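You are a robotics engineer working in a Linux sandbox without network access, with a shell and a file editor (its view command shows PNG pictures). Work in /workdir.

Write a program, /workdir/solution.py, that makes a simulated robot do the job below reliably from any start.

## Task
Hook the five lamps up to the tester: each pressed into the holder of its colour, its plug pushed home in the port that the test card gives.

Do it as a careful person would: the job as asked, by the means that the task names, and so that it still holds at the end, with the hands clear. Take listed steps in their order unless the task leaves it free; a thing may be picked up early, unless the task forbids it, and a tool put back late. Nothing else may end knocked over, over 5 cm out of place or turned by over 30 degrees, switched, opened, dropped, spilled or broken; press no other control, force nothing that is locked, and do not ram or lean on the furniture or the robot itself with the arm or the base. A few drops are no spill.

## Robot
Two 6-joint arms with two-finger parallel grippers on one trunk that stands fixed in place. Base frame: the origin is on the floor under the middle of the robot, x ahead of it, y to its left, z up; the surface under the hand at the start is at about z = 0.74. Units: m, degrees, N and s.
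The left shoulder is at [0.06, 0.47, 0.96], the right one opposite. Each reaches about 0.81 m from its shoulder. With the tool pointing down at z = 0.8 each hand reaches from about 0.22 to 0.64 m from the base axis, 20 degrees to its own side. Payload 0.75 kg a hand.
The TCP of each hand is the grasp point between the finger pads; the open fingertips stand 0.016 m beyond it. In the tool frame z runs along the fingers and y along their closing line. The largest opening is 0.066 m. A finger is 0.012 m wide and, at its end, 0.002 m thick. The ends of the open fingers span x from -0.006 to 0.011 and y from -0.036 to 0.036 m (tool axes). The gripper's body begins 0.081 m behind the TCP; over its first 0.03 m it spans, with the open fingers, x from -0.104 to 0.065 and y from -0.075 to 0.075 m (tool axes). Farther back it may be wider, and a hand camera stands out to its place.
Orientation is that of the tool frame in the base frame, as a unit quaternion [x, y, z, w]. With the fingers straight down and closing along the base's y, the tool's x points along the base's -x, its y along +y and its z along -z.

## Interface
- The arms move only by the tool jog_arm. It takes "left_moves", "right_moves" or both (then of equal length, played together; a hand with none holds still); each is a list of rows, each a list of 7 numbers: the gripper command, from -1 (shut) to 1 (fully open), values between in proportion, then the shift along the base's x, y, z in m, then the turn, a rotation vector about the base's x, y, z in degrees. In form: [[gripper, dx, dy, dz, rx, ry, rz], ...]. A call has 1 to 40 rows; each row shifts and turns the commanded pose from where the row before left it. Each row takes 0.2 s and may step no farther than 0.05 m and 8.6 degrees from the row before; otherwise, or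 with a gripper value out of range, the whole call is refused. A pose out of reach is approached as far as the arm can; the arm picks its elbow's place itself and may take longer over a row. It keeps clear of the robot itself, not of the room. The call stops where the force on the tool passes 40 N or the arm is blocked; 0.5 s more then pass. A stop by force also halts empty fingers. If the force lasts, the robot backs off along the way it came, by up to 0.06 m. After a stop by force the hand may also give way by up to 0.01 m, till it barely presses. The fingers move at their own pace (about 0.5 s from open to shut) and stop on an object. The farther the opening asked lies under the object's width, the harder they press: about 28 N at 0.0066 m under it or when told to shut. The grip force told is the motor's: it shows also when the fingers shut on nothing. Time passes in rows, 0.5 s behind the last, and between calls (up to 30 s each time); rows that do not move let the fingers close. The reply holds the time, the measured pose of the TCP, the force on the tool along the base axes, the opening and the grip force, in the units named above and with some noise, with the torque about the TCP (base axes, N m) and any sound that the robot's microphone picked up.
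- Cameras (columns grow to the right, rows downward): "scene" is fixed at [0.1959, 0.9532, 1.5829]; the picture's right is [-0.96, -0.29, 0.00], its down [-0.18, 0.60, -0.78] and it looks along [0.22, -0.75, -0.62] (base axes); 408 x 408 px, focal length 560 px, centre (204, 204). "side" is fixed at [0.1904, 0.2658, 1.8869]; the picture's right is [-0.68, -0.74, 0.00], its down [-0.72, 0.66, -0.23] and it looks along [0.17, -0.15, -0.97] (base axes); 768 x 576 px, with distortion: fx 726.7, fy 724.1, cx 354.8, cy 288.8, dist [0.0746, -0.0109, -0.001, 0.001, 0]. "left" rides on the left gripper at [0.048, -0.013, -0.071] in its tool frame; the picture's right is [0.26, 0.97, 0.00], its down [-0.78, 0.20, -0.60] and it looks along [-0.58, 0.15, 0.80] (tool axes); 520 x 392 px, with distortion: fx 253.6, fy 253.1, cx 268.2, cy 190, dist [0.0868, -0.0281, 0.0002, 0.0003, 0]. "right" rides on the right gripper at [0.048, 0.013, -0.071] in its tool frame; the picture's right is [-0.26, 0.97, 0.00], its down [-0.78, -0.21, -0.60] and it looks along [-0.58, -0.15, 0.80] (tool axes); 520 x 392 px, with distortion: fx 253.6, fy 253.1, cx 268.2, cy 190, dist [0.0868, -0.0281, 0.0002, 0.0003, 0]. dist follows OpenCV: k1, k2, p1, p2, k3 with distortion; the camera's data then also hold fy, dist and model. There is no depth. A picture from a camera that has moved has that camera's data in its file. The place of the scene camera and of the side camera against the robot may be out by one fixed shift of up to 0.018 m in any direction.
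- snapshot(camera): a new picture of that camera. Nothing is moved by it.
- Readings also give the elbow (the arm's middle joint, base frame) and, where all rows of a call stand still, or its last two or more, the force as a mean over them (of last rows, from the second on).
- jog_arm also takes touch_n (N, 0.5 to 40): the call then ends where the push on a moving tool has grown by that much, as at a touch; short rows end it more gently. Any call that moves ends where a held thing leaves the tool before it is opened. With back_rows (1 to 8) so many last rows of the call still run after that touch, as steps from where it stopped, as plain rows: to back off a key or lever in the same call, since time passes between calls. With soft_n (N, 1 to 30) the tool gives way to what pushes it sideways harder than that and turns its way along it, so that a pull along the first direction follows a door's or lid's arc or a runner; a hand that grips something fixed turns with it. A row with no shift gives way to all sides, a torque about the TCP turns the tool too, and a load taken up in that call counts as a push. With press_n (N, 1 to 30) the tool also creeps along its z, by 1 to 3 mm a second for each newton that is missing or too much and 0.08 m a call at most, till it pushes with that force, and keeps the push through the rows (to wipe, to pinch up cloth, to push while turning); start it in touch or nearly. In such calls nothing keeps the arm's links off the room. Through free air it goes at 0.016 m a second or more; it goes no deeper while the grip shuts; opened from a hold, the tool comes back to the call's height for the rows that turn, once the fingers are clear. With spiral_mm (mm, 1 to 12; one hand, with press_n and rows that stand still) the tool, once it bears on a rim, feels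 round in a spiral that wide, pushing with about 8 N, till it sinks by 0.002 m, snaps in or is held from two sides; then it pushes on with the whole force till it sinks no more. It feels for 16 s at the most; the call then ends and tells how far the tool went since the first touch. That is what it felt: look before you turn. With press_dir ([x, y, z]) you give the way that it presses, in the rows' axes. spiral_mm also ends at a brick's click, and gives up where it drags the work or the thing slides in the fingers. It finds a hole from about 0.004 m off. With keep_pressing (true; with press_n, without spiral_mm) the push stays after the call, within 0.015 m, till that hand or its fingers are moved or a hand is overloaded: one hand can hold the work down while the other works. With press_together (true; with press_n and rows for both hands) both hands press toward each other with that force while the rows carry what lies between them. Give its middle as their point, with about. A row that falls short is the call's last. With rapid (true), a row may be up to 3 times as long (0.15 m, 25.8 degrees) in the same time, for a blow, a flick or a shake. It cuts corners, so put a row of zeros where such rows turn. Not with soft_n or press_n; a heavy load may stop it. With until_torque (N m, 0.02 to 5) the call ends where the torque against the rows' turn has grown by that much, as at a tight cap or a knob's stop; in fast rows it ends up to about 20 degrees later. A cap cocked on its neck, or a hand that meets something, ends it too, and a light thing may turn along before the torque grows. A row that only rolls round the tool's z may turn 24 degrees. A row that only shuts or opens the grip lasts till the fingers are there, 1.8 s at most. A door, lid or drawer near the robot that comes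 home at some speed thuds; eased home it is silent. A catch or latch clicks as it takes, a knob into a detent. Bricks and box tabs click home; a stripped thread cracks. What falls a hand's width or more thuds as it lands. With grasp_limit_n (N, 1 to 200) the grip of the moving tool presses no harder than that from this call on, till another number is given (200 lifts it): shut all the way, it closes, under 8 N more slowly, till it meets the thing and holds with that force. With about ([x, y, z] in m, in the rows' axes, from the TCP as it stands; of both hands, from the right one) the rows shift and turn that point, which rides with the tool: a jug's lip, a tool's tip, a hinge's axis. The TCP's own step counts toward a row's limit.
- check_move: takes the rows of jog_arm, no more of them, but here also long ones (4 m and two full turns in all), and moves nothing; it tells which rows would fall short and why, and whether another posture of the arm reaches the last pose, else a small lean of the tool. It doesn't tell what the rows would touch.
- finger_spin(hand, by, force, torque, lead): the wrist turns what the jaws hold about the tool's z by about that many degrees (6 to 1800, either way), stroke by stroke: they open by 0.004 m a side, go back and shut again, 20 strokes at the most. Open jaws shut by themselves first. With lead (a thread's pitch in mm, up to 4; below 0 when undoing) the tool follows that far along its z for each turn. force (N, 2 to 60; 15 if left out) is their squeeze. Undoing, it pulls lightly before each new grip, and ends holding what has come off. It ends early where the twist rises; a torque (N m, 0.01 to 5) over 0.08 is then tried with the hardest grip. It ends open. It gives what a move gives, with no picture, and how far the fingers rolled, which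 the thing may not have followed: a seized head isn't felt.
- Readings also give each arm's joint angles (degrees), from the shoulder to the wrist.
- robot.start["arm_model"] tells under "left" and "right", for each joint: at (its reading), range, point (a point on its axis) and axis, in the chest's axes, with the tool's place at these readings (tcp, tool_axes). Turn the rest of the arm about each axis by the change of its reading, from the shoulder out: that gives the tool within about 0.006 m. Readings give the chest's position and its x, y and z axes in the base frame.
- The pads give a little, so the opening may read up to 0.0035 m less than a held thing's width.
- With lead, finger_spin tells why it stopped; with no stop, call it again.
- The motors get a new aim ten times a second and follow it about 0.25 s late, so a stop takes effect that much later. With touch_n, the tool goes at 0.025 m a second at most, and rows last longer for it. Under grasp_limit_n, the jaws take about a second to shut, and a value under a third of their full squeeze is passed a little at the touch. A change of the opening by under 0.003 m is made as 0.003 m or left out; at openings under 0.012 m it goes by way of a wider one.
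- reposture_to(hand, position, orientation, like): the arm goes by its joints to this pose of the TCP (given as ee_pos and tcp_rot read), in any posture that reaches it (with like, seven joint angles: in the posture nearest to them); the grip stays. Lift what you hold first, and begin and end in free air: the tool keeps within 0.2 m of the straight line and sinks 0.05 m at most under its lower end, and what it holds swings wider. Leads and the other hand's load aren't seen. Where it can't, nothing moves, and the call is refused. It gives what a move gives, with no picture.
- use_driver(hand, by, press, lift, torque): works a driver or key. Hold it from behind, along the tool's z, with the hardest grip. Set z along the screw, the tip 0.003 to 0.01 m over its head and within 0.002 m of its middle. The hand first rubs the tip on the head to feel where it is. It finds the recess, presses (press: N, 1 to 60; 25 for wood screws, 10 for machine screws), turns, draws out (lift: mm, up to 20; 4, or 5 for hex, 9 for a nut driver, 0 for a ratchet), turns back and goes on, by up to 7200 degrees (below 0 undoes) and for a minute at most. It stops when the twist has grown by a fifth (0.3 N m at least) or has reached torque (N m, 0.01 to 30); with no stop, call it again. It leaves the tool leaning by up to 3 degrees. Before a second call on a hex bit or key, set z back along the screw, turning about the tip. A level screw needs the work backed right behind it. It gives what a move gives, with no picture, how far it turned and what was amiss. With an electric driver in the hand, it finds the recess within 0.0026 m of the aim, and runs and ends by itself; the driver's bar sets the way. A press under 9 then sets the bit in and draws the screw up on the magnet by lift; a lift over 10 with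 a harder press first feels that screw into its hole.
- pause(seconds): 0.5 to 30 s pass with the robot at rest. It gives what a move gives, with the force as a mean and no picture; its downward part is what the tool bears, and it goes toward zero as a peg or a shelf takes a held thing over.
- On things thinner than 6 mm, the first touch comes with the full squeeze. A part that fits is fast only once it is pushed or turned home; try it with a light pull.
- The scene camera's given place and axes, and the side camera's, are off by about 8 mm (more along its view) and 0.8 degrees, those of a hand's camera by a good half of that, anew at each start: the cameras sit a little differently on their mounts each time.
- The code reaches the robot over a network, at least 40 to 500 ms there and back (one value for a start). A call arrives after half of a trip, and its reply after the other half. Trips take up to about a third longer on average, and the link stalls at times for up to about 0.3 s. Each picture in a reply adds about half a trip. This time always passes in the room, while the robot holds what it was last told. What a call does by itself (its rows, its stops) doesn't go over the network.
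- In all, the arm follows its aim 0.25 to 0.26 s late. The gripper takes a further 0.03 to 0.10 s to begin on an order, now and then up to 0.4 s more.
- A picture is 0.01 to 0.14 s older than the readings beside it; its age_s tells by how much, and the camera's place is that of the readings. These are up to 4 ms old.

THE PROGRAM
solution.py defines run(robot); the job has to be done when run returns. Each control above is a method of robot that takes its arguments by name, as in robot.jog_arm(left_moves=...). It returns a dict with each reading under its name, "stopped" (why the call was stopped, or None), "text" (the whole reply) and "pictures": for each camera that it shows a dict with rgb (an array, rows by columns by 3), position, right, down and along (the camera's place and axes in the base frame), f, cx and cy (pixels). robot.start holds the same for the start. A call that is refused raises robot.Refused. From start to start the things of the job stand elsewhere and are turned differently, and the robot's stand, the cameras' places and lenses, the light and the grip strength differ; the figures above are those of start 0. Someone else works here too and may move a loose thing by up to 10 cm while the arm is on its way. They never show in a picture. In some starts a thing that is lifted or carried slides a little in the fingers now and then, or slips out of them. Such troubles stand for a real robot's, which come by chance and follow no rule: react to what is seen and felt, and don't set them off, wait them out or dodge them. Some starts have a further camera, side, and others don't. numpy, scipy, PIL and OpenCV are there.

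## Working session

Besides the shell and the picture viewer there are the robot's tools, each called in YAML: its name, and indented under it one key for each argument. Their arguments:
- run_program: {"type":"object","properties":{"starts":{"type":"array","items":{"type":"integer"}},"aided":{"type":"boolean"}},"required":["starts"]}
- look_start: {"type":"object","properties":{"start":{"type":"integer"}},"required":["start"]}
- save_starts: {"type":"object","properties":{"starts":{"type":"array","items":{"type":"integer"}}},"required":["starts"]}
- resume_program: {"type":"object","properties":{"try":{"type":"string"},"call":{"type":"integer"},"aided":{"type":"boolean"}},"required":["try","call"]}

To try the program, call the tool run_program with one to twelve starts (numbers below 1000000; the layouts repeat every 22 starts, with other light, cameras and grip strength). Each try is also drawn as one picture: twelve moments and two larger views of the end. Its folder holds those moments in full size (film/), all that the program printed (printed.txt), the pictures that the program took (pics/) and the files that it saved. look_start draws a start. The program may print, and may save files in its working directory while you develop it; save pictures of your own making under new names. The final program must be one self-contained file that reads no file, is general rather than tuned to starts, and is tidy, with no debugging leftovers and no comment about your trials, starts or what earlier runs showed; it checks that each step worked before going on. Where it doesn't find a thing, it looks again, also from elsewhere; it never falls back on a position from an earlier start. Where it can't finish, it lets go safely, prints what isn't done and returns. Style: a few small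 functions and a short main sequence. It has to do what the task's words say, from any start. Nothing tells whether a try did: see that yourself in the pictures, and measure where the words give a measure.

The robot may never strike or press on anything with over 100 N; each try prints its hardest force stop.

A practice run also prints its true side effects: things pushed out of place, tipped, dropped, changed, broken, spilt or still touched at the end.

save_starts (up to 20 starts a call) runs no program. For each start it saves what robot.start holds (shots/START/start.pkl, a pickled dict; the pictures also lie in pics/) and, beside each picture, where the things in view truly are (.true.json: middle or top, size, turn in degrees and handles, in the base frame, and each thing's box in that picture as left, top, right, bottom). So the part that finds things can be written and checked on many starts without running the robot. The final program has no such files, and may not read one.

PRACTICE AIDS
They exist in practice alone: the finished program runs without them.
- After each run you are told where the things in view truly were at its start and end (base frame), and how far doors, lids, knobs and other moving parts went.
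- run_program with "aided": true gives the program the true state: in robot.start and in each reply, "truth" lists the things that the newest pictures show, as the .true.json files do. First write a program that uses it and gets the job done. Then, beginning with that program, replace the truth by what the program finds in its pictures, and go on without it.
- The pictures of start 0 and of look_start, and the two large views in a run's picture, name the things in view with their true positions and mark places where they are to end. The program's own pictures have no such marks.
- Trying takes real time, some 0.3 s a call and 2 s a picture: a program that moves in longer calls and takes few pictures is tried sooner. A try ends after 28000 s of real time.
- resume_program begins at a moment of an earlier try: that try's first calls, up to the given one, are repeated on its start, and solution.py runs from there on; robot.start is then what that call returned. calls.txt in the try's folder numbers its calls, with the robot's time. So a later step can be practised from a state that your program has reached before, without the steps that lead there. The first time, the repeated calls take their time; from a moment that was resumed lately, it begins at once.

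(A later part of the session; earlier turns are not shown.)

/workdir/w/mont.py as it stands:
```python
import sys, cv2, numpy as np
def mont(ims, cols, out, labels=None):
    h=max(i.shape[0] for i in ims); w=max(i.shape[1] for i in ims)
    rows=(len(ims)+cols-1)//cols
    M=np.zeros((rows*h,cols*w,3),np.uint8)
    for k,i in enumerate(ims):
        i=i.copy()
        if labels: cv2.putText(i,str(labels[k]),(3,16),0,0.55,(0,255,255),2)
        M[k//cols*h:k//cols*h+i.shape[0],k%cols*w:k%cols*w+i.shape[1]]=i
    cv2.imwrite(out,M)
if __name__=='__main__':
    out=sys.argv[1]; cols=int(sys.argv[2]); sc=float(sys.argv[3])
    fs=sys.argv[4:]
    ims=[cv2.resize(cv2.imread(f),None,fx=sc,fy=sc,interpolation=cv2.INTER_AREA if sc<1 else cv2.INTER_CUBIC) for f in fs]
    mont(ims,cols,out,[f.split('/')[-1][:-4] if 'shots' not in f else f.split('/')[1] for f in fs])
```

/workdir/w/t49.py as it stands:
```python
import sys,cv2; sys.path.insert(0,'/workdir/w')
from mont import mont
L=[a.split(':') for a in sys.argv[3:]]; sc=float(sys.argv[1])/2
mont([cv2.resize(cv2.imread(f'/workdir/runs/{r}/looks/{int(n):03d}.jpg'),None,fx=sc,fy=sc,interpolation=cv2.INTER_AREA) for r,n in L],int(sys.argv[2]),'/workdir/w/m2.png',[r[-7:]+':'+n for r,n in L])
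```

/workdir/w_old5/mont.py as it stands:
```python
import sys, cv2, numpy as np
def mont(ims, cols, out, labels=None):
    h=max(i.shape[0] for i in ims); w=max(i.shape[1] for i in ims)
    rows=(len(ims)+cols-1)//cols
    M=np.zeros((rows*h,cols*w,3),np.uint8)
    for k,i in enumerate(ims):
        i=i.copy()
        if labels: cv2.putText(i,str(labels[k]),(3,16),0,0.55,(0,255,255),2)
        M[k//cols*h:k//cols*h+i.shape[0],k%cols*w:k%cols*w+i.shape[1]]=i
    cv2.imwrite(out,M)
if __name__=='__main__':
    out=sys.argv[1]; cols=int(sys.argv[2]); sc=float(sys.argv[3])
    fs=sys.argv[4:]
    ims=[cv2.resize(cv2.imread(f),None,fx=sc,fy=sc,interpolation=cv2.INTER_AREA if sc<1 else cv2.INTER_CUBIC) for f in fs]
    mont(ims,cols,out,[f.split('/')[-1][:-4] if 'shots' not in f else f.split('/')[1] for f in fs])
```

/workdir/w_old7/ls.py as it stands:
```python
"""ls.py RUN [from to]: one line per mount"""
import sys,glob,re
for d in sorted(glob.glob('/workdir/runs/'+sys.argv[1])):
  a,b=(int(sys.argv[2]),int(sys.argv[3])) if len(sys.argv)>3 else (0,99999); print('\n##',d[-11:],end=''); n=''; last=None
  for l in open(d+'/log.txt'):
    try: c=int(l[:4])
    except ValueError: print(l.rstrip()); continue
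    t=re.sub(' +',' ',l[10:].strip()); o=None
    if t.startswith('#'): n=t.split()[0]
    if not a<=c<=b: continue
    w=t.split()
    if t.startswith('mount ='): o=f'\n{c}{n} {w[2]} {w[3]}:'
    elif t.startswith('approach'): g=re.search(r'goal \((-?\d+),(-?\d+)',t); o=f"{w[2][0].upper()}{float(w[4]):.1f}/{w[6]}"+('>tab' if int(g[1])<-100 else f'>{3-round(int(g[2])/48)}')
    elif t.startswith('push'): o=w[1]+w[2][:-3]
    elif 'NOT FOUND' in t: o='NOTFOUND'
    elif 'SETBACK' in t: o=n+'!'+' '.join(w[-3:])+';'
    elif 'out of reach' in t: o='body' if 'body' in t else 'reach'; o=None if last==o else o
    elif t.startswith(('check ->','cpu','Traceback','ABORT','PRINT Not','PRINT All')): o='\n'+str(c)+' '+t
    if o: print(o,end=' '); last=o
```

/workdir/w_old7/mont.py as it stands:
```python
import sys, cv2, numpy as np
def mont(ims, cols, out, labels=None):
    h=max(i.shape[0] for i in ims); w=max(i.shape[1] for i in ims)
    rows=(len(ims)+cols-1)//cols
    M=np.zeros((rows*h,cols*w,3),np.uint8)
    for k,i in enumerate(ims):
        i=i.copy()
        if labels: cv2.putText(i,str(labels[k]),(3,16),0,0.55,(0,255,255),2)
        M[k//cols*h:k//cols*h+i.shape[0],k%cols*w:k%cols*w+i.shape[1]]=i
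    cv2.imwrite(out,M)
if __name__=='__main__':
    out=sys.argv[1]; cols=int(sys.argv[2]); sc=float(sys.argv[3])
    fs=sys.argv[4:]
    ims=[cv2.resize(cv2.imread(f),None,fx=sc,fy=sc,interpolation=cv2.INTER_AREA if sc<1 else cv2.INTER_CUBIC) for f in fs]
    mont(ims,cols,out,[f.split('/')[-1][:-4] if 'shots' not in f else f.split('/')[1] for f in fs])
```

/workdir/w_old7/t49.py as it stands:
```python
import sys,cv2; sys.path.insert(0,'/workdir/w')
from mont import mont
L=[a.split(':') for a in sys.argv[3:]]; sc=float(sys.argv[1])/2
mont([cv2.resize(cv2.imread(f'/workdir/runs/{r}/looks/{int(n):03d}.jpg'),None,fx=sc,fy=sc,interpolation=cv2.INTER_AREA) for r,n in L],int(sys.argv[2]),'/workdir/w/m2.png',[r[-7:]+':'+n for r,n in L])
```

run_program:
  starts: [0,2,4,5,6,7,8,9,11,13,16,17]
  aided: true

```text
start 0: the program ran to its end; ended at 463 s after 209 calls; force stops 0; side effects: none; picture: runs/034_start0/film.png
truly, at the start (base frame, m): orange lamp lead middle [0.454, 0.211, 0.747]; orange plate lamp middle [0.583, 0.267, 0.774], turned -88.0 degrees; orange lamp plug middle [0.42, 0.06, 0.746], turned -89.0 degrees; red lamp lead middle [0.446, -0.164, 0.747]; red plate lamp middle [0.598, -0.192, 0.774], turned -91.0 degrees; red lamp plug middle [0.376, -0.042, 0.746], turned -98.0 degrees; white lamp lead middle [0.413, 0.363, 0.747]; white plate lamp middle [0.578, 0.377, 0.774], turned -88.0 degrees; white lamp plug middle [0.302, 0.276, 0.746], turned 64.0 degrees; blue lamp lead middle [0.431, -0.236, 0.747]; blue plate lamp middle [0.597, -0.247, 0.774], turned -91.0 degrees; blue lamp plug middle [0.319, -0.151, 0.746], turned 122.0 degrees; green lamp lead middle [0.429, 0.291, 0.747]; green plate lamp middle [0.58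, 0.322, 0.774], turned -88.0 degrees; green lamp plug middle [0.361, 0.168, 0.746], turned -80.0 degrees; brown kit mailer front wall middle [0.322, 0.84, 0.741], turned to 0.0 degrees (shut 90.0, open 0.0)
truly, at the end (base frame, m): orange lamp lead middle [0.416, 0.12, 0.765]; orange plate lamp middle [0.532, 0.144, 0.807], turned -95.0 degrees; orange lamp plug middle [0.464, 0.047, 0.766], turned -79.0 degrees; red lamp lead middle [0.398, 0.106, 0.766]; red plate lamp middle [0.533, 0.096, 0.807], turned -54.0 degrees; red lamp plug middle [0.397, 0.207, 0.749], turned 107.0 degrees; white lamp lead middle [0.413, 0.363, 0.747]; white plate lamp middle [0.578, 0.379, 0.774], turned -89.0 degrees; white lamp plug middle [0.302, 0.276, 0.746], turned 64.0 degrees; blue lamp lead middle [0.431, -0.236, 0.747]; blue plate lamp middle [0.597, -0.247, 0.774], turned -91.0 degrees; blue lamp plug middle [0.319, -0.151, 0.746], turned 122.0 degrees; green lamp lead middle [0.428, 0.292, 0.747]; green plate lamp middle [0.579, 0.324, 0.774], turned -89.0 degrees; green lamp plug middle [0.361, 0.167, 0.746], turned -114.0 degrees; lamp tester middle [0.533, 0.048, 0.768], turned -90.0 degrees
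truly, parts that move: brown kit mailer front wall turns from 90 (shut) to 0 (open) degrees: 0 at the start, 0 to 0 on the way, 0 at the end

start 2: the program ran to its end; ended at 858 s after 410 calls; force stops 0; side effects: none; picture: runs/034_start2/film.png
truly, at the start (base frame, m): orange lamp lead middle [0.433, -0.032, 0.747]; orange plate lamp middle [0.552, 0.043, 0.774], turned -79.0 degrees; orange lamp plug middle [0.423, -0.186, 0.746], turned -81.0 degrees; red lamp lead middle [0.397, -0.316, 0.747]; red plate lamp middle [0.551, -0.329, 0.774], turned -86.0 degrees; red lamp plug middle [0.316, -0.201, 0.746], turned -93.0 degrees; white lamp lead middle [0.369, 0.113, 0.747]; white plate lamp middle [0.531, 0.152, 0.774], turned -79.0 degrees; white lamp plug middle [0.273, 0.01, 0.746], turned 73.0 degrees; blue lamp lead middle [0.389, -0.389, 0.747]; blue plate lamp middle [0.555, -0.384, 0.774], turned -86.0 degrees; blue lamp plug middle [0.269, -0.315, 0.746], turned 127.0 degrees; green lamp lead middle [0.396, 0.044, 0.747]; green plate lamp middle [0.541, 0.098, 0.774], turned -79.0 degrees; green lamp plug middle [0.348, -0.088, 0.746], turned -71.0 degrees; lamp rack middle [0.541, 0.098, 0.751], turned -79.0 degrees
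truly, at the end (base frame, m): orange lamp lead middle [0.416, -0.087, 0.765]; orange plate lamp middle [0.524, -0.053, 0.807], turned -91.0 degrees; orange lamp plug middle [0.474, -0.16, 0.766], turned 101.0 degrees; red lamp lead middle [0.423, -0.124, 0.763]; red plate lamp middle [0.533, -0.1, 0.807], turned -65.0 degrees; red lamp plug middle [0.456, -0.066, 0.766], turned 166.0 degrees; white lamp lead middle [0.436, -0.192, 0.766]; white plate lamp middle [0.542, -0.148, 0.807], turned -80.0 degrees; white lamp plug middle [0.492, -0.255, 0.766], turned -77.0 degrees; blue lamp lead middle [0.435, -0.196, 0.769]; blue plate lamp middle [0.551, -0.195, 0.807], turned -55.0 degrees; blue lamp plug middle [0.465, -0.113, 0.766], turned 104.0 degrees; green lamp lead middle [0.451, -0.266, 0.764]; green plate lamp middle [0.56, -0.242, 0.807], turned -78.0 degrees; green lamp plug middle [0.482, -0.208, 0.766], turned -76.0 degrees; brown kit mailer right outer wall middle [0.415, 0.478, 0.741], turned to 0.0 degrees (shut 90.0, open 0.0)
truly, parts that move: brown kit mailer right outer wall turns from 90 (shut) to 0 (open) degrees: 0 at the start, 0 to 0 on the way, 0 at the end; brown kit mailer right front ear turns from 90 (shut) to 0 (open) degrees: -0 at the start, -0 to -0 on the way, -0 at the end

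start 4: the program ran to its end; ended at 1187 s after 544 calls; force stops 0; side effects: none; picture: runs/034_start4/film.png
truly, at the start (base frame, m): orange lamp lead middle [0.391, 0.066, 0.747]; orange plate lamp middle [0.511, 0.139, 0.774], turned -80.0 degrees; orange lamp plug middle [0.378, -0.088, 0.746], turned -82.0 degrees; red lamp lead middle [0.317, -0.296, 0.747]; red plate lamp middle [0.461, -0.352, 0.774], turned -102.0 degrees; red lamp plug middle [0.271, -0.163, 0.746], turned -109.0 degrees; white lamp lead middle [0.329, 0.211, 0.747]; white plate lamp middle [0.492, 0.248, 0.774], turned -80.0 degrees; white lamp plug middle [0.231, 0.11, 0.746], turned 72.0 degrees; blue lamp lead middle [0.289, -0.364, 0.747]; blue plate lamp middle [0.45, -0.406, 0.774], turned -102.0 degrees; blue lamp plug middle [0.195, -0.259, 0.746], turned 111.0 degrees; green lamp lead middle [0.355, 0.143, 0.747]; green plate lamp middle [0.501, 0.193, 0.774], turned -80.0 degrees; green lamp plug middle [0.305, 0.011, 0.746], turned -72.0 degrees; lamp tester middle [0.491, -0.154, 0.768], turned -82.0 degrees
truly, at the end (base frame, m): orange lamp lead middle [0.397, -0.13, 0.769]; orange plate lamp middle [0.477, -0.061, 0.807], turned -83.0 degrees; orange lamp plug middle [0.481, -0.179, 0.766], turned 127.0 degrees; red lamp lead middle [0.408, -0.164, 0.764]; red plate lamp middle [0.506, -0.1, 0.807], turned -54.0 degrees; red lamp plug middle [0.423, -0.102, 0.766], turned -168.0 degrees; white lamp lead middle [0.458, -0.225, 0.765]; white plate lamp middle [0.535, -0.138, 0.807], turned -59.0 degrees; white lamp plug middle [0.537, -0.257, 0.766], turned -47.0 degrees; blue lamp lead middle [0.454, -0.225, 0.77]; blue plate lamp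 middle [0.564, -0.176, 0.807], turned -53.0 degrees; blue lamp plug middle [0.452, -0.141, 0.766], turned 124.0 degrees; green lamp lead middle [0.486, -0.209, 0.766]; green plate lamp middle [0.593, -0.215, 0.807], turned -95.0 degrees; green lamp plug middle [0.51, -0.217, 0.766], turned -49.0 degrees; brown kit mailer right outer wall middle [0.315, 0.478, 0.741], turned to 0.0 degrees (shut 90.0, open 0.0)
truly, parts that move: brown kit mailer right outer wall turns from 90 (shut) to 0 (open) degrees: 0 at the start, 0 to 0 on the way, 0 at the end

start 5: the program ran to its end; ended at 483 s after 160 calls; force stops 0; side effects: none; picture: runs/034_start5/film.png
truly, at the start (base frame, m): orange lamp lead middle [0.348, 0.126, 0.747]; orange plate lamp middle [0.479, 0.174, 0.774], turned -91.0 degrees; orange lamp plug middle [0.305, -0.023, 0.746], turned -93.0 degrees; red lamp lead middle [0.318, -0.203, 0.747]; red plate lamp middle [0.472, -0.214, 0.774], turned -85.0 degrees; red lamp plug middle [0.235, -0.089, 0.746], turned -92.0 degrees; white lamp lead middle [0.316, 0.28, 0.747]; white plate lamp middle [0.482, 0.284, 0.774], turned -91.0 degrees; white lamp plug middle [0.2, 0.2, 0.746], turned 61.0 degrees; blue lamp lead middle [0.311, -0.276, 0.747]; blue plate lamp middle [0.477, -0.269, 0.774], turned -85.0 degrees; blue lamp plug middle [0.19, -0.203, 0.746], turned 128.0 degrees; green lamp lead middle [0.327, 0.208, 0.747]; green plate lamp middle [0.481, 0.229, 0.774], turned -91.0 degrees; green lamp plug middle [0.252, 0.089, 0.746], turned -84.0 degrees; lamp tester middle [0.427, -0.018, 0.768], turned -96.0 degrees
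truly, at the end (base frame, m): orange lamp lead middle [0.318, 0.061, 0.767]; orange plate lamp middle [0.438, 0.077, 0.807], turned -89.0 degrees; orange lamp plug middle [0.359, -0.011, 0.766], turned 116.0 degrees; red lamp lead middle [0.379, -0.034, 0.801]; red plate lamp middle [0.433, 0.029, 0.807], turned -71.0 degrees; red lamp plug middle [0.313, -0.015, 0.754], turned -88.0 degrees; white lamp lead middle [0.316, 0.281, 0.747]; white plate lamp middle [0.482, 0.286, 0.774], turned -93.0 degrees; white lamp plug middle [0.2, 0.2, 0.746], turned 48.0 degrees; blue lamp lead middle [0.311, -0.276, 0.747]; blue plate lamp middle [0.477, -0.271, 0.774], turned -84.0 degrees; blue lamp plug middle [0.19, -0.203, 0.746], turned 146.0 degrees; green lamp lead middle [0.326, 0.209, 0.747]; green plate lamp middle [0.479, 0.231, 0.774], turned -93.0 degrees; green lamp plug middle [0.252, 0.089, 0.746], turned -165.0 degrees; lamp tester middle [0.427, -0.018, 0.768], turned -96.0 degrees

start 6: the program ran to its end; ended at 1223 s after 629 calls; force stops 6, the hardest at 45 N; side effects: none; picture: runs/034_start6/film.png
truly, at the start (base frame, m): orange lamp lead middle [0.386, 0.071, 0.747]; orange plate lamp middle [0.505, 0.146, 0.774], turned -79.0 degrees; orange lamp plug middle [0.375, -0.083, 0.746], turned -81.0 degrees; red lamp lead middle [0.371, -0.197, 0.747]; red plate lamp middle [0.512, -0.26, 0.774], turned -105.0 degrees; red lamp plug middle [0.332, -0.061, 0.746], turned -112.0 degrees; white lamp lead middle [0.323, 0.215, 0.747]; white plate lamp middle [0.484, 0.254, 0.774], turned -79.0 degrees; white lamp plug middle [0.226, 0.113, 0.746], turned 73.0 degrees; blue lamp lead middle [0.34, -0.263, 0.747];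 blue plate lamp middle [0.498, -0.313, 0.774], turned -105.0 degrees; blue lamp plug middle [0.251, -0.153, 0.746], turned 108.0 degrees; green lamp lead middle [0.349, 0.147, 0.747]; green plate lamp middle [0.495, 0.2, 0.774], turned -79.0 degrees; green lamp plug middle [0.301, 0.015, 0.746], turned -72.0 degrees; lamp tester middle [0.507, -0.058, 0.768], turned -102.0 degrees
truly, at the end (base frame, m): orange lamp lead middle [0.473, 0.06, 0.768]; orange plate lamp middle [0.587, 0.024, 0.807], turned -122.0 degrees; orange lamp plug middle [0.481, -0.027, 0.766], turned -108.0 degrees; red lamp lead middle [0.462, 0.037, 0.764]; red plate lamp middle [0.564, -0.018, 0.807], turned -100.0 degrees; red lamp plug middle [0.526, 0.057, 0.766], turned -121.0 degrees; white lamp lead middle [0.421, -0.031, 0.784]; white plate lamp middle [0.542, -0.06, 0.807], turned -121.0 degrees; white lamp plug middle [0.436, -0.111, 0.766], turned 59.0 degrees; blue lamp lead middle [0.426, -0.033, 0.78]; blue plate lamp middle [0.519, -0.102, 0.807], turned -110.0 degrees; blue lamp plug middle [0.504, 0.015, 0.766], turned 46.0 degrees; green lamp lead middle [0.406, -0.056, 0.774]; green plate lamp middle [0.496, -0.144, 0.807], turned -136.0 degrees; green lamp plug middle [0.459, -0.07, 0.766], turned 85.0 degrees; brown kit mailer right inner wall middle [0.365, 0.508, 0.741], turned to 0.0 degrees (shut 90.0, open 0.0)
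truly, parts that move: brown kit mailer right inner wall turns from 90 (shut) to 0 (open) degrees: 0 at the start, 0 to 0 on the way, 0 at the end

start 7: the program ran to its end; ended at 856 s after 366 calls; force stops 2, the hardest at 40 N; side effects: lamp blue plug is still touched; picture: runs/034_start7/film.png
truly, at the start (base frame, m): orange lamp lead middle [0.352, 0.174, 0.747]; orange plate lamp middle [0.471, 0.25, 0.774], turned -79.0 degrees; orange lamp plug middle [0.342, 0.02, 0.746], turned -80.0 degrees; red lamp lead middle [0.319, -0.159, 0.747]; red plate lamp middle [0.473, -0.179, 0.774], turned -88.0 degrees; red lamp plug middle [0.243, -0.041, 0.746], turned -95.0 degrees; white lamp lead middle [0.288, 0.318, 0.747]; white plate lamp middle [0.45, 0.358, 0.774], turned -79.0 degrees; white lamp plug middle [0.192, 0.215, 0.746], turned 73.0 degrees; blue lamp lead middle [0.308, -0.231, 0.747]; blue plate lamp middle [0.475, -0.234, 0.774], turned -88.0 degrees; blue lamp plug middle [0.192, -0.152, 0.746], turned 125.0 degrees; green lamp lead middle [0.315, 0.25, 0.747]; green plate lamp middle [0.46, 0.304, 0.774], turned -79.0 degrees; green lamp plug middle [0.267, 0.118, 0.746], turned -71.0 degrees; lamp rack middle [0.46, 0.304, 0.751], turned -79.0 degrees
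truly, at the end (base frame, m): orange lamp lead middle [0.381, 0.11, 0.765]; orange plate lamp middle [0.498, 0.131, 0.807], turned -91.0 degrees; orange lamp plug middle [0.426, 0.038, 0.766], turned 54.0 degrees; red lamp lead middle [0.319, -0.16, 0.747]; red plate lamp middle [0.473, -0.18, 0.774], turned -89.0 degrees; red lamp plug middle [0.243, -0.041, 0.746], turned -78.0 degrees; white lamp lead middle [0.376, 0.015, 0.772]; white plate lamp middle [0.494, 0.035, 0.807], turned -113.0 degrees; white lamp plug middle [0.421, -0.058, 0.766], turned 88.0 degrees; blue lamp lead middle [0.425, -0.074, 0.791]; blue plate lamp middle [0.492, -0.013, 0.807], turned -74.0 degrees; blue lamp plug middle [0.347, -0.063, 0.753], turned 75.0 degrees; green lamp lead middle [0.386, -0.05, 0.778]; green plate lamp middle [0.49, -0.061, 0.807], turned -121.0 degrees; green lamp plug middle [0.424, -0.011, 0.767], turned -83.0 degrees; lamp tester middle [0.494, 0.035, 0.768], turned -92.0 degrees

start 8: the program ran to its end; ended at 892 s after 408 calls; force stops 0; side effects: none; picture: runs/034_start8/film.png
truly, at the start (base frame, m): orange lamp lead middle [0.379, 0.059, 0.747]; orange plate lamp middle [0.515, 0.093, 0.774], turned -98.0 degrees; orange lamp plug middle [0.32, -0.083, 0.746], turned -99.0 degrees; red lamp lead middle [0.353, -0.275, 0.747]; red plate lamp middle [0.505, -0.306, 0.774], turned -92.0 degrees; red lamp plug middle [0.286, -0.151, 0.746], turned -99.0 degrees; white lamp lead middle [0.364, 0.217, 0.747]; white plate lamp middle [0.53, 0.202, 0.774], turned -98.0 degrees; white lamp plug middle [0.24, 0.15, 0.746], turned 55.0 degrees; blue lamp lead middle [0.337, -0.346, 0.747]; blue plate lamp middle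 [0.502, -0.361, 0.774], turned -92.0 degrees; blue lamp plug middle [0.226, -0.258, 0.746], turned 121.0 degrees; green lamp lead middle [0.368, 0.143, 0.747]; green plate lamp middle [0.522, 0.147, 0.774], turned -98.0 degrees; green lamp plug middle [0.28, 0.033, 0.746], turned -90.0 degrees; lamp rack middle [0.504, -0.333, 0.751], turned -92.0 degrees
truly, at the end (base frame, m): orange lamp lead middle [0.36, -0.022, 0.769]; orange plate lamp middle [0.476, -0.013, 0.807], turned -98.0 degrees; orange lamp plug middle [0.401, -0.104, 0.766], turned 86.0 degrees; red lamp lead middle [0.357, -0.054, 0.764]; red plate lamp middle [0.473, -0.061, 0.807], turned -71.0 degrees; red lamp plug middle [0.408, -0.009, 0.766], turned -102.0 degrees; white lamp lead middle [0.416, -0.115, 0.802]; white plate lamp middle [0.469, -0.109, 0.807], turned -163.0 degrees; white lamp plug middle [0.316, -0.101, 0.755], turned -5.0 degrees; blue lamp lead middle [0.354, -0.124, 0.764]; blue plate lamp middle [0.466, -0.157, 0.807], turned -85.0 degrees; blue lamp plug middle [0.404, -0.056, 0.766], turned 109.0 degrees; green lamp lead middle [0.364, -0.129, 0.771]; green plate lamp middle [0.463, -0.205, 0.807], turned -128.0 degrees; green lamp plug middle [0.398, -0.152, 0.766], turned -61.0 degrees; lamp tester middle [0.469, -0.109, 0.768], turned -94.0 degrees
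truly, parts that move: brown kit mailer right front ear turns from 90 (shut) to 0 (open) degrees: -0 at the start, -0 to -0 on the way, -0 at the end

start 9: the program ran to its end; ended at 800 s after 361 calls; force stops 0; side effects: none; picture: runs/034_start9/film.png
truly, at the start (base frame, m): orange lamp lead middle [0.454, 0.171, 0.747]; orange plate lamp middle [0.593, 0.188, 0.774], turned -104.0 degrees; orange lamp plug middle [0.379, 0.036, 0.746], turned -106.0 degrees; red lamp lead middle [0.384, -0.252, 0.747]; red plate lamp middle [0.537, -0.276, 0.774], turned -90.0 degrees; red lamp plug middle [0.312, -0.132, 0.746], turned -97.0 degrees; white lamp lead middle [0.458, 0.328, 0.747]; white plate lamp middle [0.621, 0.295, 0.774], turned -104.0 degrees; white lamp plug middle [0.327, 0.276, 0.746], turned 48.0 degrees; blue lamp lead middle [0.371, -0.324, 0.747]; blue plate lamp middle [0.538, -0.331, 0.774], turned -90.0 degrees; blue lamp plug middle [0.257, -0.242, 0.746], turned 123.0 degrees; green lamp lead middle [0.453, 0.255, 0.747]; green plate lamp middle [0.607, 0.241, 0.774], turned -104.0 degrees; green lamp plug middle [0.353, 0.156, 0.746], turned -97.0 degrees; lamp tester middle [0.533, -0.059, 0.768], turned -105.0 degrees
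truly, at the end (base frame, m): orange lamp lead middle [0.455, 0.057, 0.765]; orange plate lamp middle [0.557, 0.034, 0.807], turned -132.0 degrees; orange lamp plug middle [0.467, -0.042, 0.766], turned 76.0 degrees; red lamp lead middle [0.392, -0.112, 0.755]; red plate lamp middle [0.355, -0.177, 0.751], turned 64.0 degrees; red lamp plug middle [0.335, 0.029, 0.746], turned 108.0 degrees; white lamp lead middle [0.455, 0.33, 0.747]; white plate lamp middle [0.618, 0.296, 0.774], turned -105.0 degrees; white lamp plug middle [0.327, 0.276, 0.746], turned 7.0 degrees; blue lamp lead middle [0.371, -0.325, 0.747]; blue plate lamp middle [0.537, -0.333, 0.774], turned -88.0 degrees; blue lamp plug middle [0.257, -0.242, 0.746], turned 145.0 degrees; green lamp lead middle [0.437, -0.087, 0.807]; green plate lamp middle [0.509, -0.152, 0.807], turned -140.0 degrees; green lamp plug middle [0.454, -0.088, 0.766], turned -104.0 degrees; fixings packet middle [0.335, 0.42, 0.75], turned -4.0 degrees
truly, parts that move: brown kit mailer right inner wall turns from 90 (shut) to 0 (open) degrees: 0 at the start, 0 to 0 on the way, 0 at the end

start 11: the program ran to its end; ended at 1238 s after 532 calls; force stops 2, the hardest at 40 N; side effects: none; picture: runs/034_start11/film.png
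truly, at the start (base frame, m): orange lamp lead middle [0.372, 0.08, 0.747]; orange plate lamp middle [0.506, 0.122, 0.774], turned -94.0 degrees; orange lamp plug middle [0.322, -0.066, 0.746], turned -96.0 degrees; red lamp lead middle [0.325, -0.298, 0.747]; red plate lamp middle [0.479, -0.28, 0.774], turned -74.0 degrees; red lamp plug middle [0.222, -0.202, 0.746], turned -81.0 degrees; white lamp lead middle [0.348, 0.236, 0.747]; white plate lamp middle [0.514, 0.232, 0.774], turned -94.0 degrees; white lamp plug middle [0.228, 0.162, 0.746], turned 58.0 degrees; blue lamp lead middle [0.332, -0.371, 0.747]; blue plate lamp middle [0.494, -0.332, 0.774], turned -74.0 degrees; blue lamp plug middle [0.2, -0.323, 0.746], turned 139.0 degrees; green lamp lead middle [0.356, 0.163, 0.747]; green plate lamp middle [0.51, 0.177, 0.774], turned -94.0 degrees; green lamp plug middle [0.275, 0.048, 0.746], turned -87.0 degrees; lamp rack middle [0.51, 0.177, 0.751], turned -94.0 degrees
truly, at the end (base frame, m): orange lamp lead middle [0.35, -0.041, 0.766]; orange plate lamp middle [0.457, -0.004, 0.807], turned -89.0 degrees; orange lamp plug middle [0.411, -0.112, 0.766], turned 103.0 degrees; red lamp lead middle [0.363, -0.089, 0.768]; red plate lamp middle [0.467, -0.051, 0.807], turned -43.0 degrees; red lamp plug middle [0.39, -0.019, 0.766], turned 132.0 degrees; white lamp lead middle [0.373, -0.145, 0.766]; white plate lamp middle [0.478, -0.097, 0.807], turned -93.0 degrees; white lamp plug middle [0.432, -0.206, 0.766], turned -73.0 degrees; blue lamp lead middle [0.369, -0.136, 0.766]; blue plate lamp middle [0.489, -0.144, 0.807], turned -81.0 degrees; blue lamp plug middle [0.401, -0.066, 0.766], turned 106.0 degrees; green lamp lead middle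 [0.408, -0.143, 0.766]; green plate lamp middle [0.499, -0.191, 0.807], turned -108.0 degrees; green lamp plug middle [0.421, -0.159, 0.766], turned -75.0 degrees; brown kit mailer right outer wall middle [0.315, 0.527, 0.741], turned to 0.0 degrees (shut 90.0, open 0.0)
truly, parts that move: brown kit mailer right outer wall turns from 90 (shut) to 0 (open) degrees: 0 at the start, 0 to 0 on the way, 0 at the end

start 13: the program ran to its end; ended at 495 s after 211 calls; force stops 0; side effects: none; picture: runs/034_start13/film.png
truly, at the start (base frame, m): orange lamp lead middle [0.375, 0.116, 0.747]; orange plate lamp middle [0.507, 0.163, 0.774], turned -92.0 degrees; orange lamp plug middle [0.33, -0.032, 0.746], turned -93.0 degrees; red lamp lead middle [0.382, -0.25, 0.747]; red plate lamp middle [0.536, -0.236, 0.774], turned -76.0 degrees; red lamp plug middle [0.282, -0.151, 0.746], turned -83.0 degrees; white lamp lead middle [0.345, 0.271, 0.747]; white plate lamp middle [0.511, 0.272, 0.774], turned -92.0 degrees; white lamp plug middle [0.228, 0.192, 0.746], turned 60.0 degrees; blue lamp lead middle [0.387, -0.323, 0.747]; blue plate lamp middle [0.55, -0.29, 0.774], turned -76.0 degrees; blue lamp plug middle [0.256, -0.271, 0.746], turned 137.0 degrees; green lamp lead middle [0.355, 0.198, 0.747]; green plate lamp middle [0.509, 0.218, 0.774], turned -92.0 degrees; green lamp plug middle [0.279, 0.08, 0.746], turned -84.0 degrees; lamp rack middle [0.509, 0.218, 0.751], turned -92.0 degrees
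truly, at the end (base frame, m): orange lamp lead middle [0.347, 0.071, 0.765]; orange plate lamp middle [0.466, 0.072, 0.807], turned -104.0 degrees; orange lamp plug middle [0.38, -0.008, 0.766], turned 23.0 degrees; red lamp lead middle [0.34, -0.056, 0.772]; red plate lamp middle [0.456, 0.025, 0.807], turned -63.0 degrees; red lamp plug middle [0.263, 0.009, 0.746], turned -174.0 degrees; white lamp lead middle [0.345, 0.271, 0.747]; white plate lamp middle [0.511, 0.275, 0.774], turned -93.0 degrees; white lamp plug middle [0.228, 0.192, 0.746], turned 38.0 degrees; blue lamp lead middle [0.386, -0.324, 0.747]; blue plate lamp middle [0.549, -0.29, 0.774], turned -74.0 degrees; blue lamp plug middle [0.256, -0.271, 0.746], turned 137.0 degrees; green lamp lead middle [0.35, -0.021, 0.78]; green plate lamp middle [0.427, -0.116, 0.807], turned -133.0 degrees; green lamp plug middle [0.37, -0.055, 0.766], turned 126.0 degrees; gold bolt pot middle [0.375, -0.645, 0.769], turned 21.0 degrees
truly, parts that move: brown kit mailer right inner wall turns from 90 (shut) to 0 (open) degrees: 0 at the start, 0 to 0 on the way, 0 at the end

start 16: the program ran to its end; ended at 1027 s after 441 calls; force stops 1, the hardest at 40 N; side effects: none; picture: runs/034_start16/film.png
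truly, at the start (base frame, m): orange lamp lead middle [0.375, 0.17, 0.747]; orange plate lamp middle [0.508, 0.217, 0.774], turned -92.0 degrees; orange lamp plug middle [0.331, 0.022, 0.746], turned -93.0 degrees; red lamp lead middle [0.323, -0.151, 0.747]; red plate lamp middle [0.477, -0.166, 0.774], turned -86.0 degrees; red lamp plug middle [0.243, -0.035, 0.746], turned -93.0 degrees; white lamp lead middle [0.345, 0.324, 0.747]; white plate lamp middle [0.511, 0.327, 0.774], turned -92.0 degrees; white lamp plug middle [0.228, 0.245, 0.746], turned 61.0 degrees; blue lamp lead middle [0.314, -0.224, 0.747]; blue plate lamp middle [0.481, -0.221, 0.774], turned -86.0 degrees; blue lamp plug middle [0.195, -0.149, 0.746], turned 127.0 degrees; green lamp lead middle [0.356, 0.252, 0.747]; green plate lamp middle [0.509, 0.272, 0.774], turned -92.0 degrees; green lamp plug middle [0.28, 0.133, 0.746], turned -84.0 degrees; lamp rack middle [0.509, 0.272, 0.751], turned -92.0 degrees
truly, at the end (base frame, m): orange lamp lead middle [0.31, 0.077, 0.768]; orange plate lamp middle [0.423, 0.114, 0.807], turned -82.0 degrees; orange lamp plug middle [0.368, 0.01, 0.766], turned -77.0 degrees; red lamp lead middle [0.32, 0.049, 0.761]; red plate lamp middle [0.43, 0.067, 0.807], turned -54.0 degrees; red lamp plug middle [0.355, 0.105, 0.766], turned -84.0 degrees; white lamp lead middle [0.322, -0.023, 0.776]; white plate lamp middle [0.436, 0.019, 0.807], turned -99.0 degrees; white lamp plug middle [0.381, -0.085, 0.765], turned -74.0 degrees; blue lamp lead middle [0.318, -0.007, 0.772]; blue plate lamp middle [0.442, -0.028, 0.807], turned -76.0 degrees; blue lamp plug middle [0.361, 0.057, 0.766], turned 98.0 degrees; green lamp lead middle [0.356,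 -0.026, 0.767]; green plate lamp middle [0.449, -0.076, 0.807], turned -118.0 degrees; green lamp plug middle [0.375, -0.038, 0.766], turned 76.0 degrees; gold bolt pot middle [0.375, -0.595, 0.769], turned 21.0 degrees

start 17: the program ran to its end; ended at 910 s after 350 calls; force stops 0; side effects: none; picture: runs/034_start17/film.png
truly, at the start (base frame, m): orange lamp lead middle [0.353, 0.232, 0.747]; orange plate lamp middle [0.476, 0.3, 0.774], turned -82.0 degrees; orange lamp plug middle [0.334, 0.078, 0.746], turned -84.0 degrees; red lamp lead middle [0.327, -0.127, 0.747]; red plate lamp middle [0.477, -0.169, 0.774], turned -96.0 degrees; red lamp plug middle [0.269, 0.001, 0.746], turned -103.0 degrees; white lamp lead middle [0.298, 0.379, 0.747]; white plate lamp middle [0.461, 0.409, 0.774], turned -82.0 degrees; white lamp plug middle [0.196, 0.282, 0.746], turned 70.0 degrees; blue lamp lead middle [0.306, -0.197, 0.747]; blue plate lamp middle [0.47, -0.224, 0.774], turned -96.0 degrees; blue lamp plug middle [0.202, -0.102, 0.746], turned 117.0 degrees; green lamp lead middle [0.321, 0.31, 0.747]; green plate lamp middle [0.469, 0.354, 0.774], turned -82.0 degrees; green lamp plug middle [0.265, 0.18, 0.746], turned -75.0 degrees; lamp tester middle [0.487, 0.051, 0.768], turned -81.0 degrees
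truly, at the end (base frame, m): orange lamp lead middle [0.364, 0.113, 0.764]; orange plate lamp middle [0.471, 0.145, 0.807], turned -82.0 degrees; orange lamp plug middle [0.419, 0.04, 0.766], turned 99.0 degrees; red lamp lead middle [0.367, 0.073, 0.766]; red plate lamp middle [0.479, 0.098, 0.807], turned -59.0 degrees; red lamp plug middle [0.404, 0.134, 0.766], turned -120.0 degrees; white lamp lead middle [0.377, 0.007, 0.766]; white plate lamp middle [0.487, 0.051, 0.807], turned -96.0 degrees; white lamp plug middle [0.434, -0.055, 0.766], turned 26.0 degrees; blue lamp lead middle [0.381, 0.005, 0.766]; blue plate lamp middle [0.494, 0.003, 0.807], turned -65.0 degrees; blue lamp plug middle [0.411, 0.087, 0.766], turned -101.0 degrees; green lamp lead middle [0.385, -0.018, 0.768]; green plate lamp middle [0.502, -0.044, 0.807], turned -72.0 degrees; green lamp plug middle [0.426, -0.008, 0.766], turned -77.0 degrees; gold bolt pot middle [0.375, -0.545, 0.769], turned 21.0 degrees
```

```bash
cd /workdir/w; python3 ls.py '034*'
```

```text
## /034_start0
30#12 orange lamp: L0.5/115>1 SNAP12 
56#17 orange plug: L1.2/20>3 SNAP9 
89#24 red lamp: R3.0/145>2 LAID SNAP19 
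126#30 red plug: L1.3/180>tab L0.4/30>1 #37!was not gripped; L1.1/30>1 #40!was not gripped; L0.9/30>1 #43!was not gripped; L0.9/30>1 #46!was not gripped; L1.0/30>1 #49!was not gripped; L0.9/30>1 #52!was not gripped; 
209 ABORT 
209 cpu 84 
## 034_start11
22#9 green lamp: L0.8/115>1 R0.9/115>5 SNAP12 
68#19 green plug: R0.7/30>4 FAIL19 R0.5/25>4 SNAP15 
139#30 orange lamp: L0.7/115>1 LAID SNAP12 
169#35 orange plug: R1.2/20>3 SNAP14 
208#42 red lamp: R0.6/115>2 LAID SNAP12 
235#47 red plug: R1.1/30>1 SNAP14 
269#54 white lamp: L2.5/130>3 reach LAID #59STOP FAIL22 R0.5/115>3 SNAP12 
323#62 white plug: #68!where it was; L1.0/20>tab R1.1/195>tab #77STOP #77!arm was stopped; R1.1/-15>tab R0.8/20>5 FAIL17 R0.7/25>5 SNAP10 
451#92 blue lamp: R0.8/115>4 LAID SNAP14 
479#97 blue plug: R0.8/-15>tab R1.1/30>2 SNAP12 
531 check -> [] 
532 PRINT All five lamps are hooked up. 
532 cpu 184 
## 034_start13
36#14 orange lamp: L0.5/115>1 SNAP14 
62#19 orange plug: L1.0/25>3 SNAP12 
101#26 green lamp: L1.5/135>5 LAID SNAP7 
130#32 green plug: L1.4/30>4 SNAP14 
171#39 red lamp: R1.0/115>2 LAID SNAP9 
198#44 red plug: #45!the red plug; #46!the red plug; #47!the red plug; #48!the red plug; #49!the red plug; #50!the red plug; 
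211 ABORT 
211 cpu 107 
## 034_start16
41#16 red lamp: R1.0/125>2 SNAP14 
67#21 red plug: R3.7/35>1 SNAP12 
102#28 green lamp: L1.4/130>5 LAID SNAP12 
130#33 green plug: L3.6/20>4 #38!from near by; reach #40!where it was; #42!where it was; R1.1/20>4 FAIL24 SNAP12 
227#54 orange lamp: L0.4/115>1 LAID SNAP19 
258#59 orange plug: L1.1/25>3 SNAP12 
294#66 blue lamp: R0.7/115>4 LAID SNAP12 
322#71 blue plug: R1.1/30>2 SNAP14 
360#78 white lamp: L0.9/120>3 SNAP14 
387#83 white plug: L2.4/25>5 #89miss #93STOP SNAP17 
440 check -> [] 
441 PRINT All five lamps are hooked up. 
441 cpu 152 
## 034_start17
20#8 orange lamp: L0.5/115>1 SNAP17 
46#13 orange plug: L1.2/20>3 SNAP12 
81#20 red lamp: R1.8/135>2 LAID SNAP17 
113#25 red plug: L1.6/20>1 SNAP12 
149#32 white lamp: L1.5/115>3 LAID SNAP14 
178#37 white plug: R1.2/20>5 SNAP9 
212#44 blue lamp: R0.9/125>4 LAID SNAP14 
243#49 blue plug: L1.4/20>2 SNAP14 
277#56 green lamp: L1.9/125>5 LAID SNAP12 
305#61 green plug: L1.4/25>4 SNAP14 
349 check -> [] 
350 PRINT All five lamps are hooked up. 
350 cpu 119 
## /034_start2
20#9 green lamp: L1.8/135>1 R0.9/115>5 SNAP14 
70#19 green plug: R0.9/25>4 SNAP12 
104#26 red lamp: R0.8/115>2 LAID SNAP19 
134#31 red plug: R0.8/30>1 SNAP14 
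170#38 white lamp: L1.9/140>1 R0.8/115>3 SNAP14 
221#48 white plug: R0.9/180>tab R0.8/25>5 SNAP12 
274#58 orange lamp: L2.1/130>1 reach LAID SNAP14 
313#63 orange plug: R1.0/25>3 SNAP12 
348#70 blue lamp: R0.7/115>4 SNAP12 
373#75 blue plug: R1.0/25>2 SNAP12 
409 check -> [] 
410 PRINT All five lamps are hooked up. 
410 cpu 124 
## /034_start4
20#9 green lamp: L1.4/130>1 R0.9/115>5 SNAP12 
69#19 green plug: R0.8/25>4 SNAP12 
103#26 red lamp: R0.6/115>2 SNAP17 
129#31 red plug: R0.6/30>1 SNAP12 
164#38 white lamp: L1.4/130>1 R0.7/115>3 LAID SNAP12 
214#48 white plug: R0.7/25>5 FAIL17 R0.9/20>5 FAIL17 R1.0/20>5 FAIL17 R1.1/20>5 FAIL17 R1.0/20>5 FAIL17 R1.0/20>5 FAIL20 R0.9/20>5 SNAP0 
406#74 orange lamp: L2.0/135>1 reach LAID SNAP14 
441#79 orange plug: R0.9/20>3 SNAP12 
477#86 blue lamp: R0.8/115>4 LAID SNAP9 
503#91 blue plug: R0.9/20>2 SNAP17 
543 check -> [] 
544 PRINT All five lamps are hooked up. 
544 cpu 115 
## /034_start5
30#12 orange lamp: L0.6/115>1 SNAP12 
54#17 orange plug: L1.1/25>3 SNAP12 
94#24 red lamp: R1.0/115>2 LAID SNAP9 
123#29 red plug: reach #31!where it was; #33!where it was; #35!where it was; #37!where it was; #39!where it was; #41!where it was; 
160 ABORT 
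160 cpu 90 
## /034_start6
20#8 red lamp: R1.2/130>2 SNAP12 
46#13 red plug: R2.0/30>1 #19miss #23STOP #23!arm was stopped; reach FAIL25 #28!see the tester; FAIL17 L1.4/30>1 SNAP10 
152#32 orange lamp: L0.8/125>1 SNAP12 
178#37 orange plug: L1.6/30>3 #44STOP SNAP14 
216#44 green lamp: L1.4/135>3 R0.9/125>5 LAID SNAP12 
266#54 green plug: R1.5/20>4 #60miss SNAP14 
313#64 blue lamp: R0.6/115>4 LAID SNAP12 
341#69 blue plug: R1.6/25>2 #76STOP FAIL19 L1.7/30>2 #80STOP #80!arm was stopped; FAIL17 L3.4/30>2 #83STOP FAIL12 L2.3/35>2 #86STOP #86!arm was stopped; FAIL17 L2.2/30>2 FAIL9 L1.2/30>2 SNAP15 
523#97 white lamp: L1.8/135>3 LAID SNAP7 
549#102 white plug: L1.5/30>5 FAIL7 R0.9/25>5 SNAP20 
628 check -> [] 
629 PRINT All five lamps are hooked up. 
629 cpu 157 
## /034_start7
20#8 orange lamp: L0.5/115>1 SNAP14 
50#14 orange plug: L1.1/20>3 SNAP14 
86#21 green lamp: L1.6/130>5 LAID #26miss SNAP17 
133#29 green plug: R0.9/25>4 SNAP14 
172#36 white lamp: L1.1/130>3 LAID SNAP24 
205#41 white plug: L1.7/30>5 reach FAIL14 R0.7/30>5 SNAP15 
275#52 blue lamp: R1.0/125>4 LAID SNAP14 
307#58 blue plug: R1.7/210>tab #63STOP #63!arm was stopped; #63STOP #63!arm was stopped; R1.2/180>tab #66!was not gripped; R1.1/180>tab #69!was not gripped; R1.4/180>tab #72!was not gripped; R1.2/180>tab #75!was not gripped; 
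366 ABORT 
366 cpu 116 
## /034_start8
24#10 red lamp: R0.7/115>2 SNAP14 
50#15 red plug: R0.9/30>1 SNAP14 
85#22 green lamp: L0.8/115>1 R0.9/125>5 LAID SNAP12 
136#32 green plug: R1.3/25>4 SNAP17 
171#39 orange lamp: L0.8/120>1 LAID SNAP9 
201#44 orange plug: R0.6/25>3 SNAP14 
237#51 blue lamp: R0.5/115>4 LAID SNAP14 
265#56 blue plug: R1.4/-15>tab R0.6/25>2 SNAP12 
315#67 white lamp: L2.7/125>3 LAID #73miss SNAP9 
367#77 white plug: R0.5/30>5 #84!from near by; #86!where it was; #88!where it was; #90!where it was; #92!where it was; #95!where it was; 
408 ABORT 
408 cpu 136 
## /034_start9
20#8 green lamp: L1.6/120>2 R1.4/135>5 SNAP22 
78#18 green plug: L1.2/180>tab R1.4/30>4 SNAP12 
138#29 orange lamp: L1.0/120>1 SNAP22 
171#34 orange plug: L1.1/30>3 #40miss FAIL9 L1.6/30>3 SNAP12 
254#49 red lamp: R1.1/120>2 LAID reach R0.7/165>tab R1.3/140>2 body #60!the red lamp; R1.2/140>2 body #63!the red lamp; R1.2/140>2 body #66!the red lamp; R1.3/140>2 body #69!the red lamp; R1.3/145>2 body #72!the red lamp; R1.3/140>2 body #75!the red lamp; 
361#75 white lamp: 
361 ABORT 
361 cpu 113 
```

```bash
cd /workdir/w; python3 t49.py 0.8 4 034_start0:36 034_start0:37 034_start13:44 034_start13:45 034_start5:29 034_start5:30 034_start5:31 034_start7:61 034_start7:63 034_start7:66 034_start8:83 034_start8:84 034_start8:85 034_start8:86 034_start9:59 034_start9:60
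```

```text
(no output)
```

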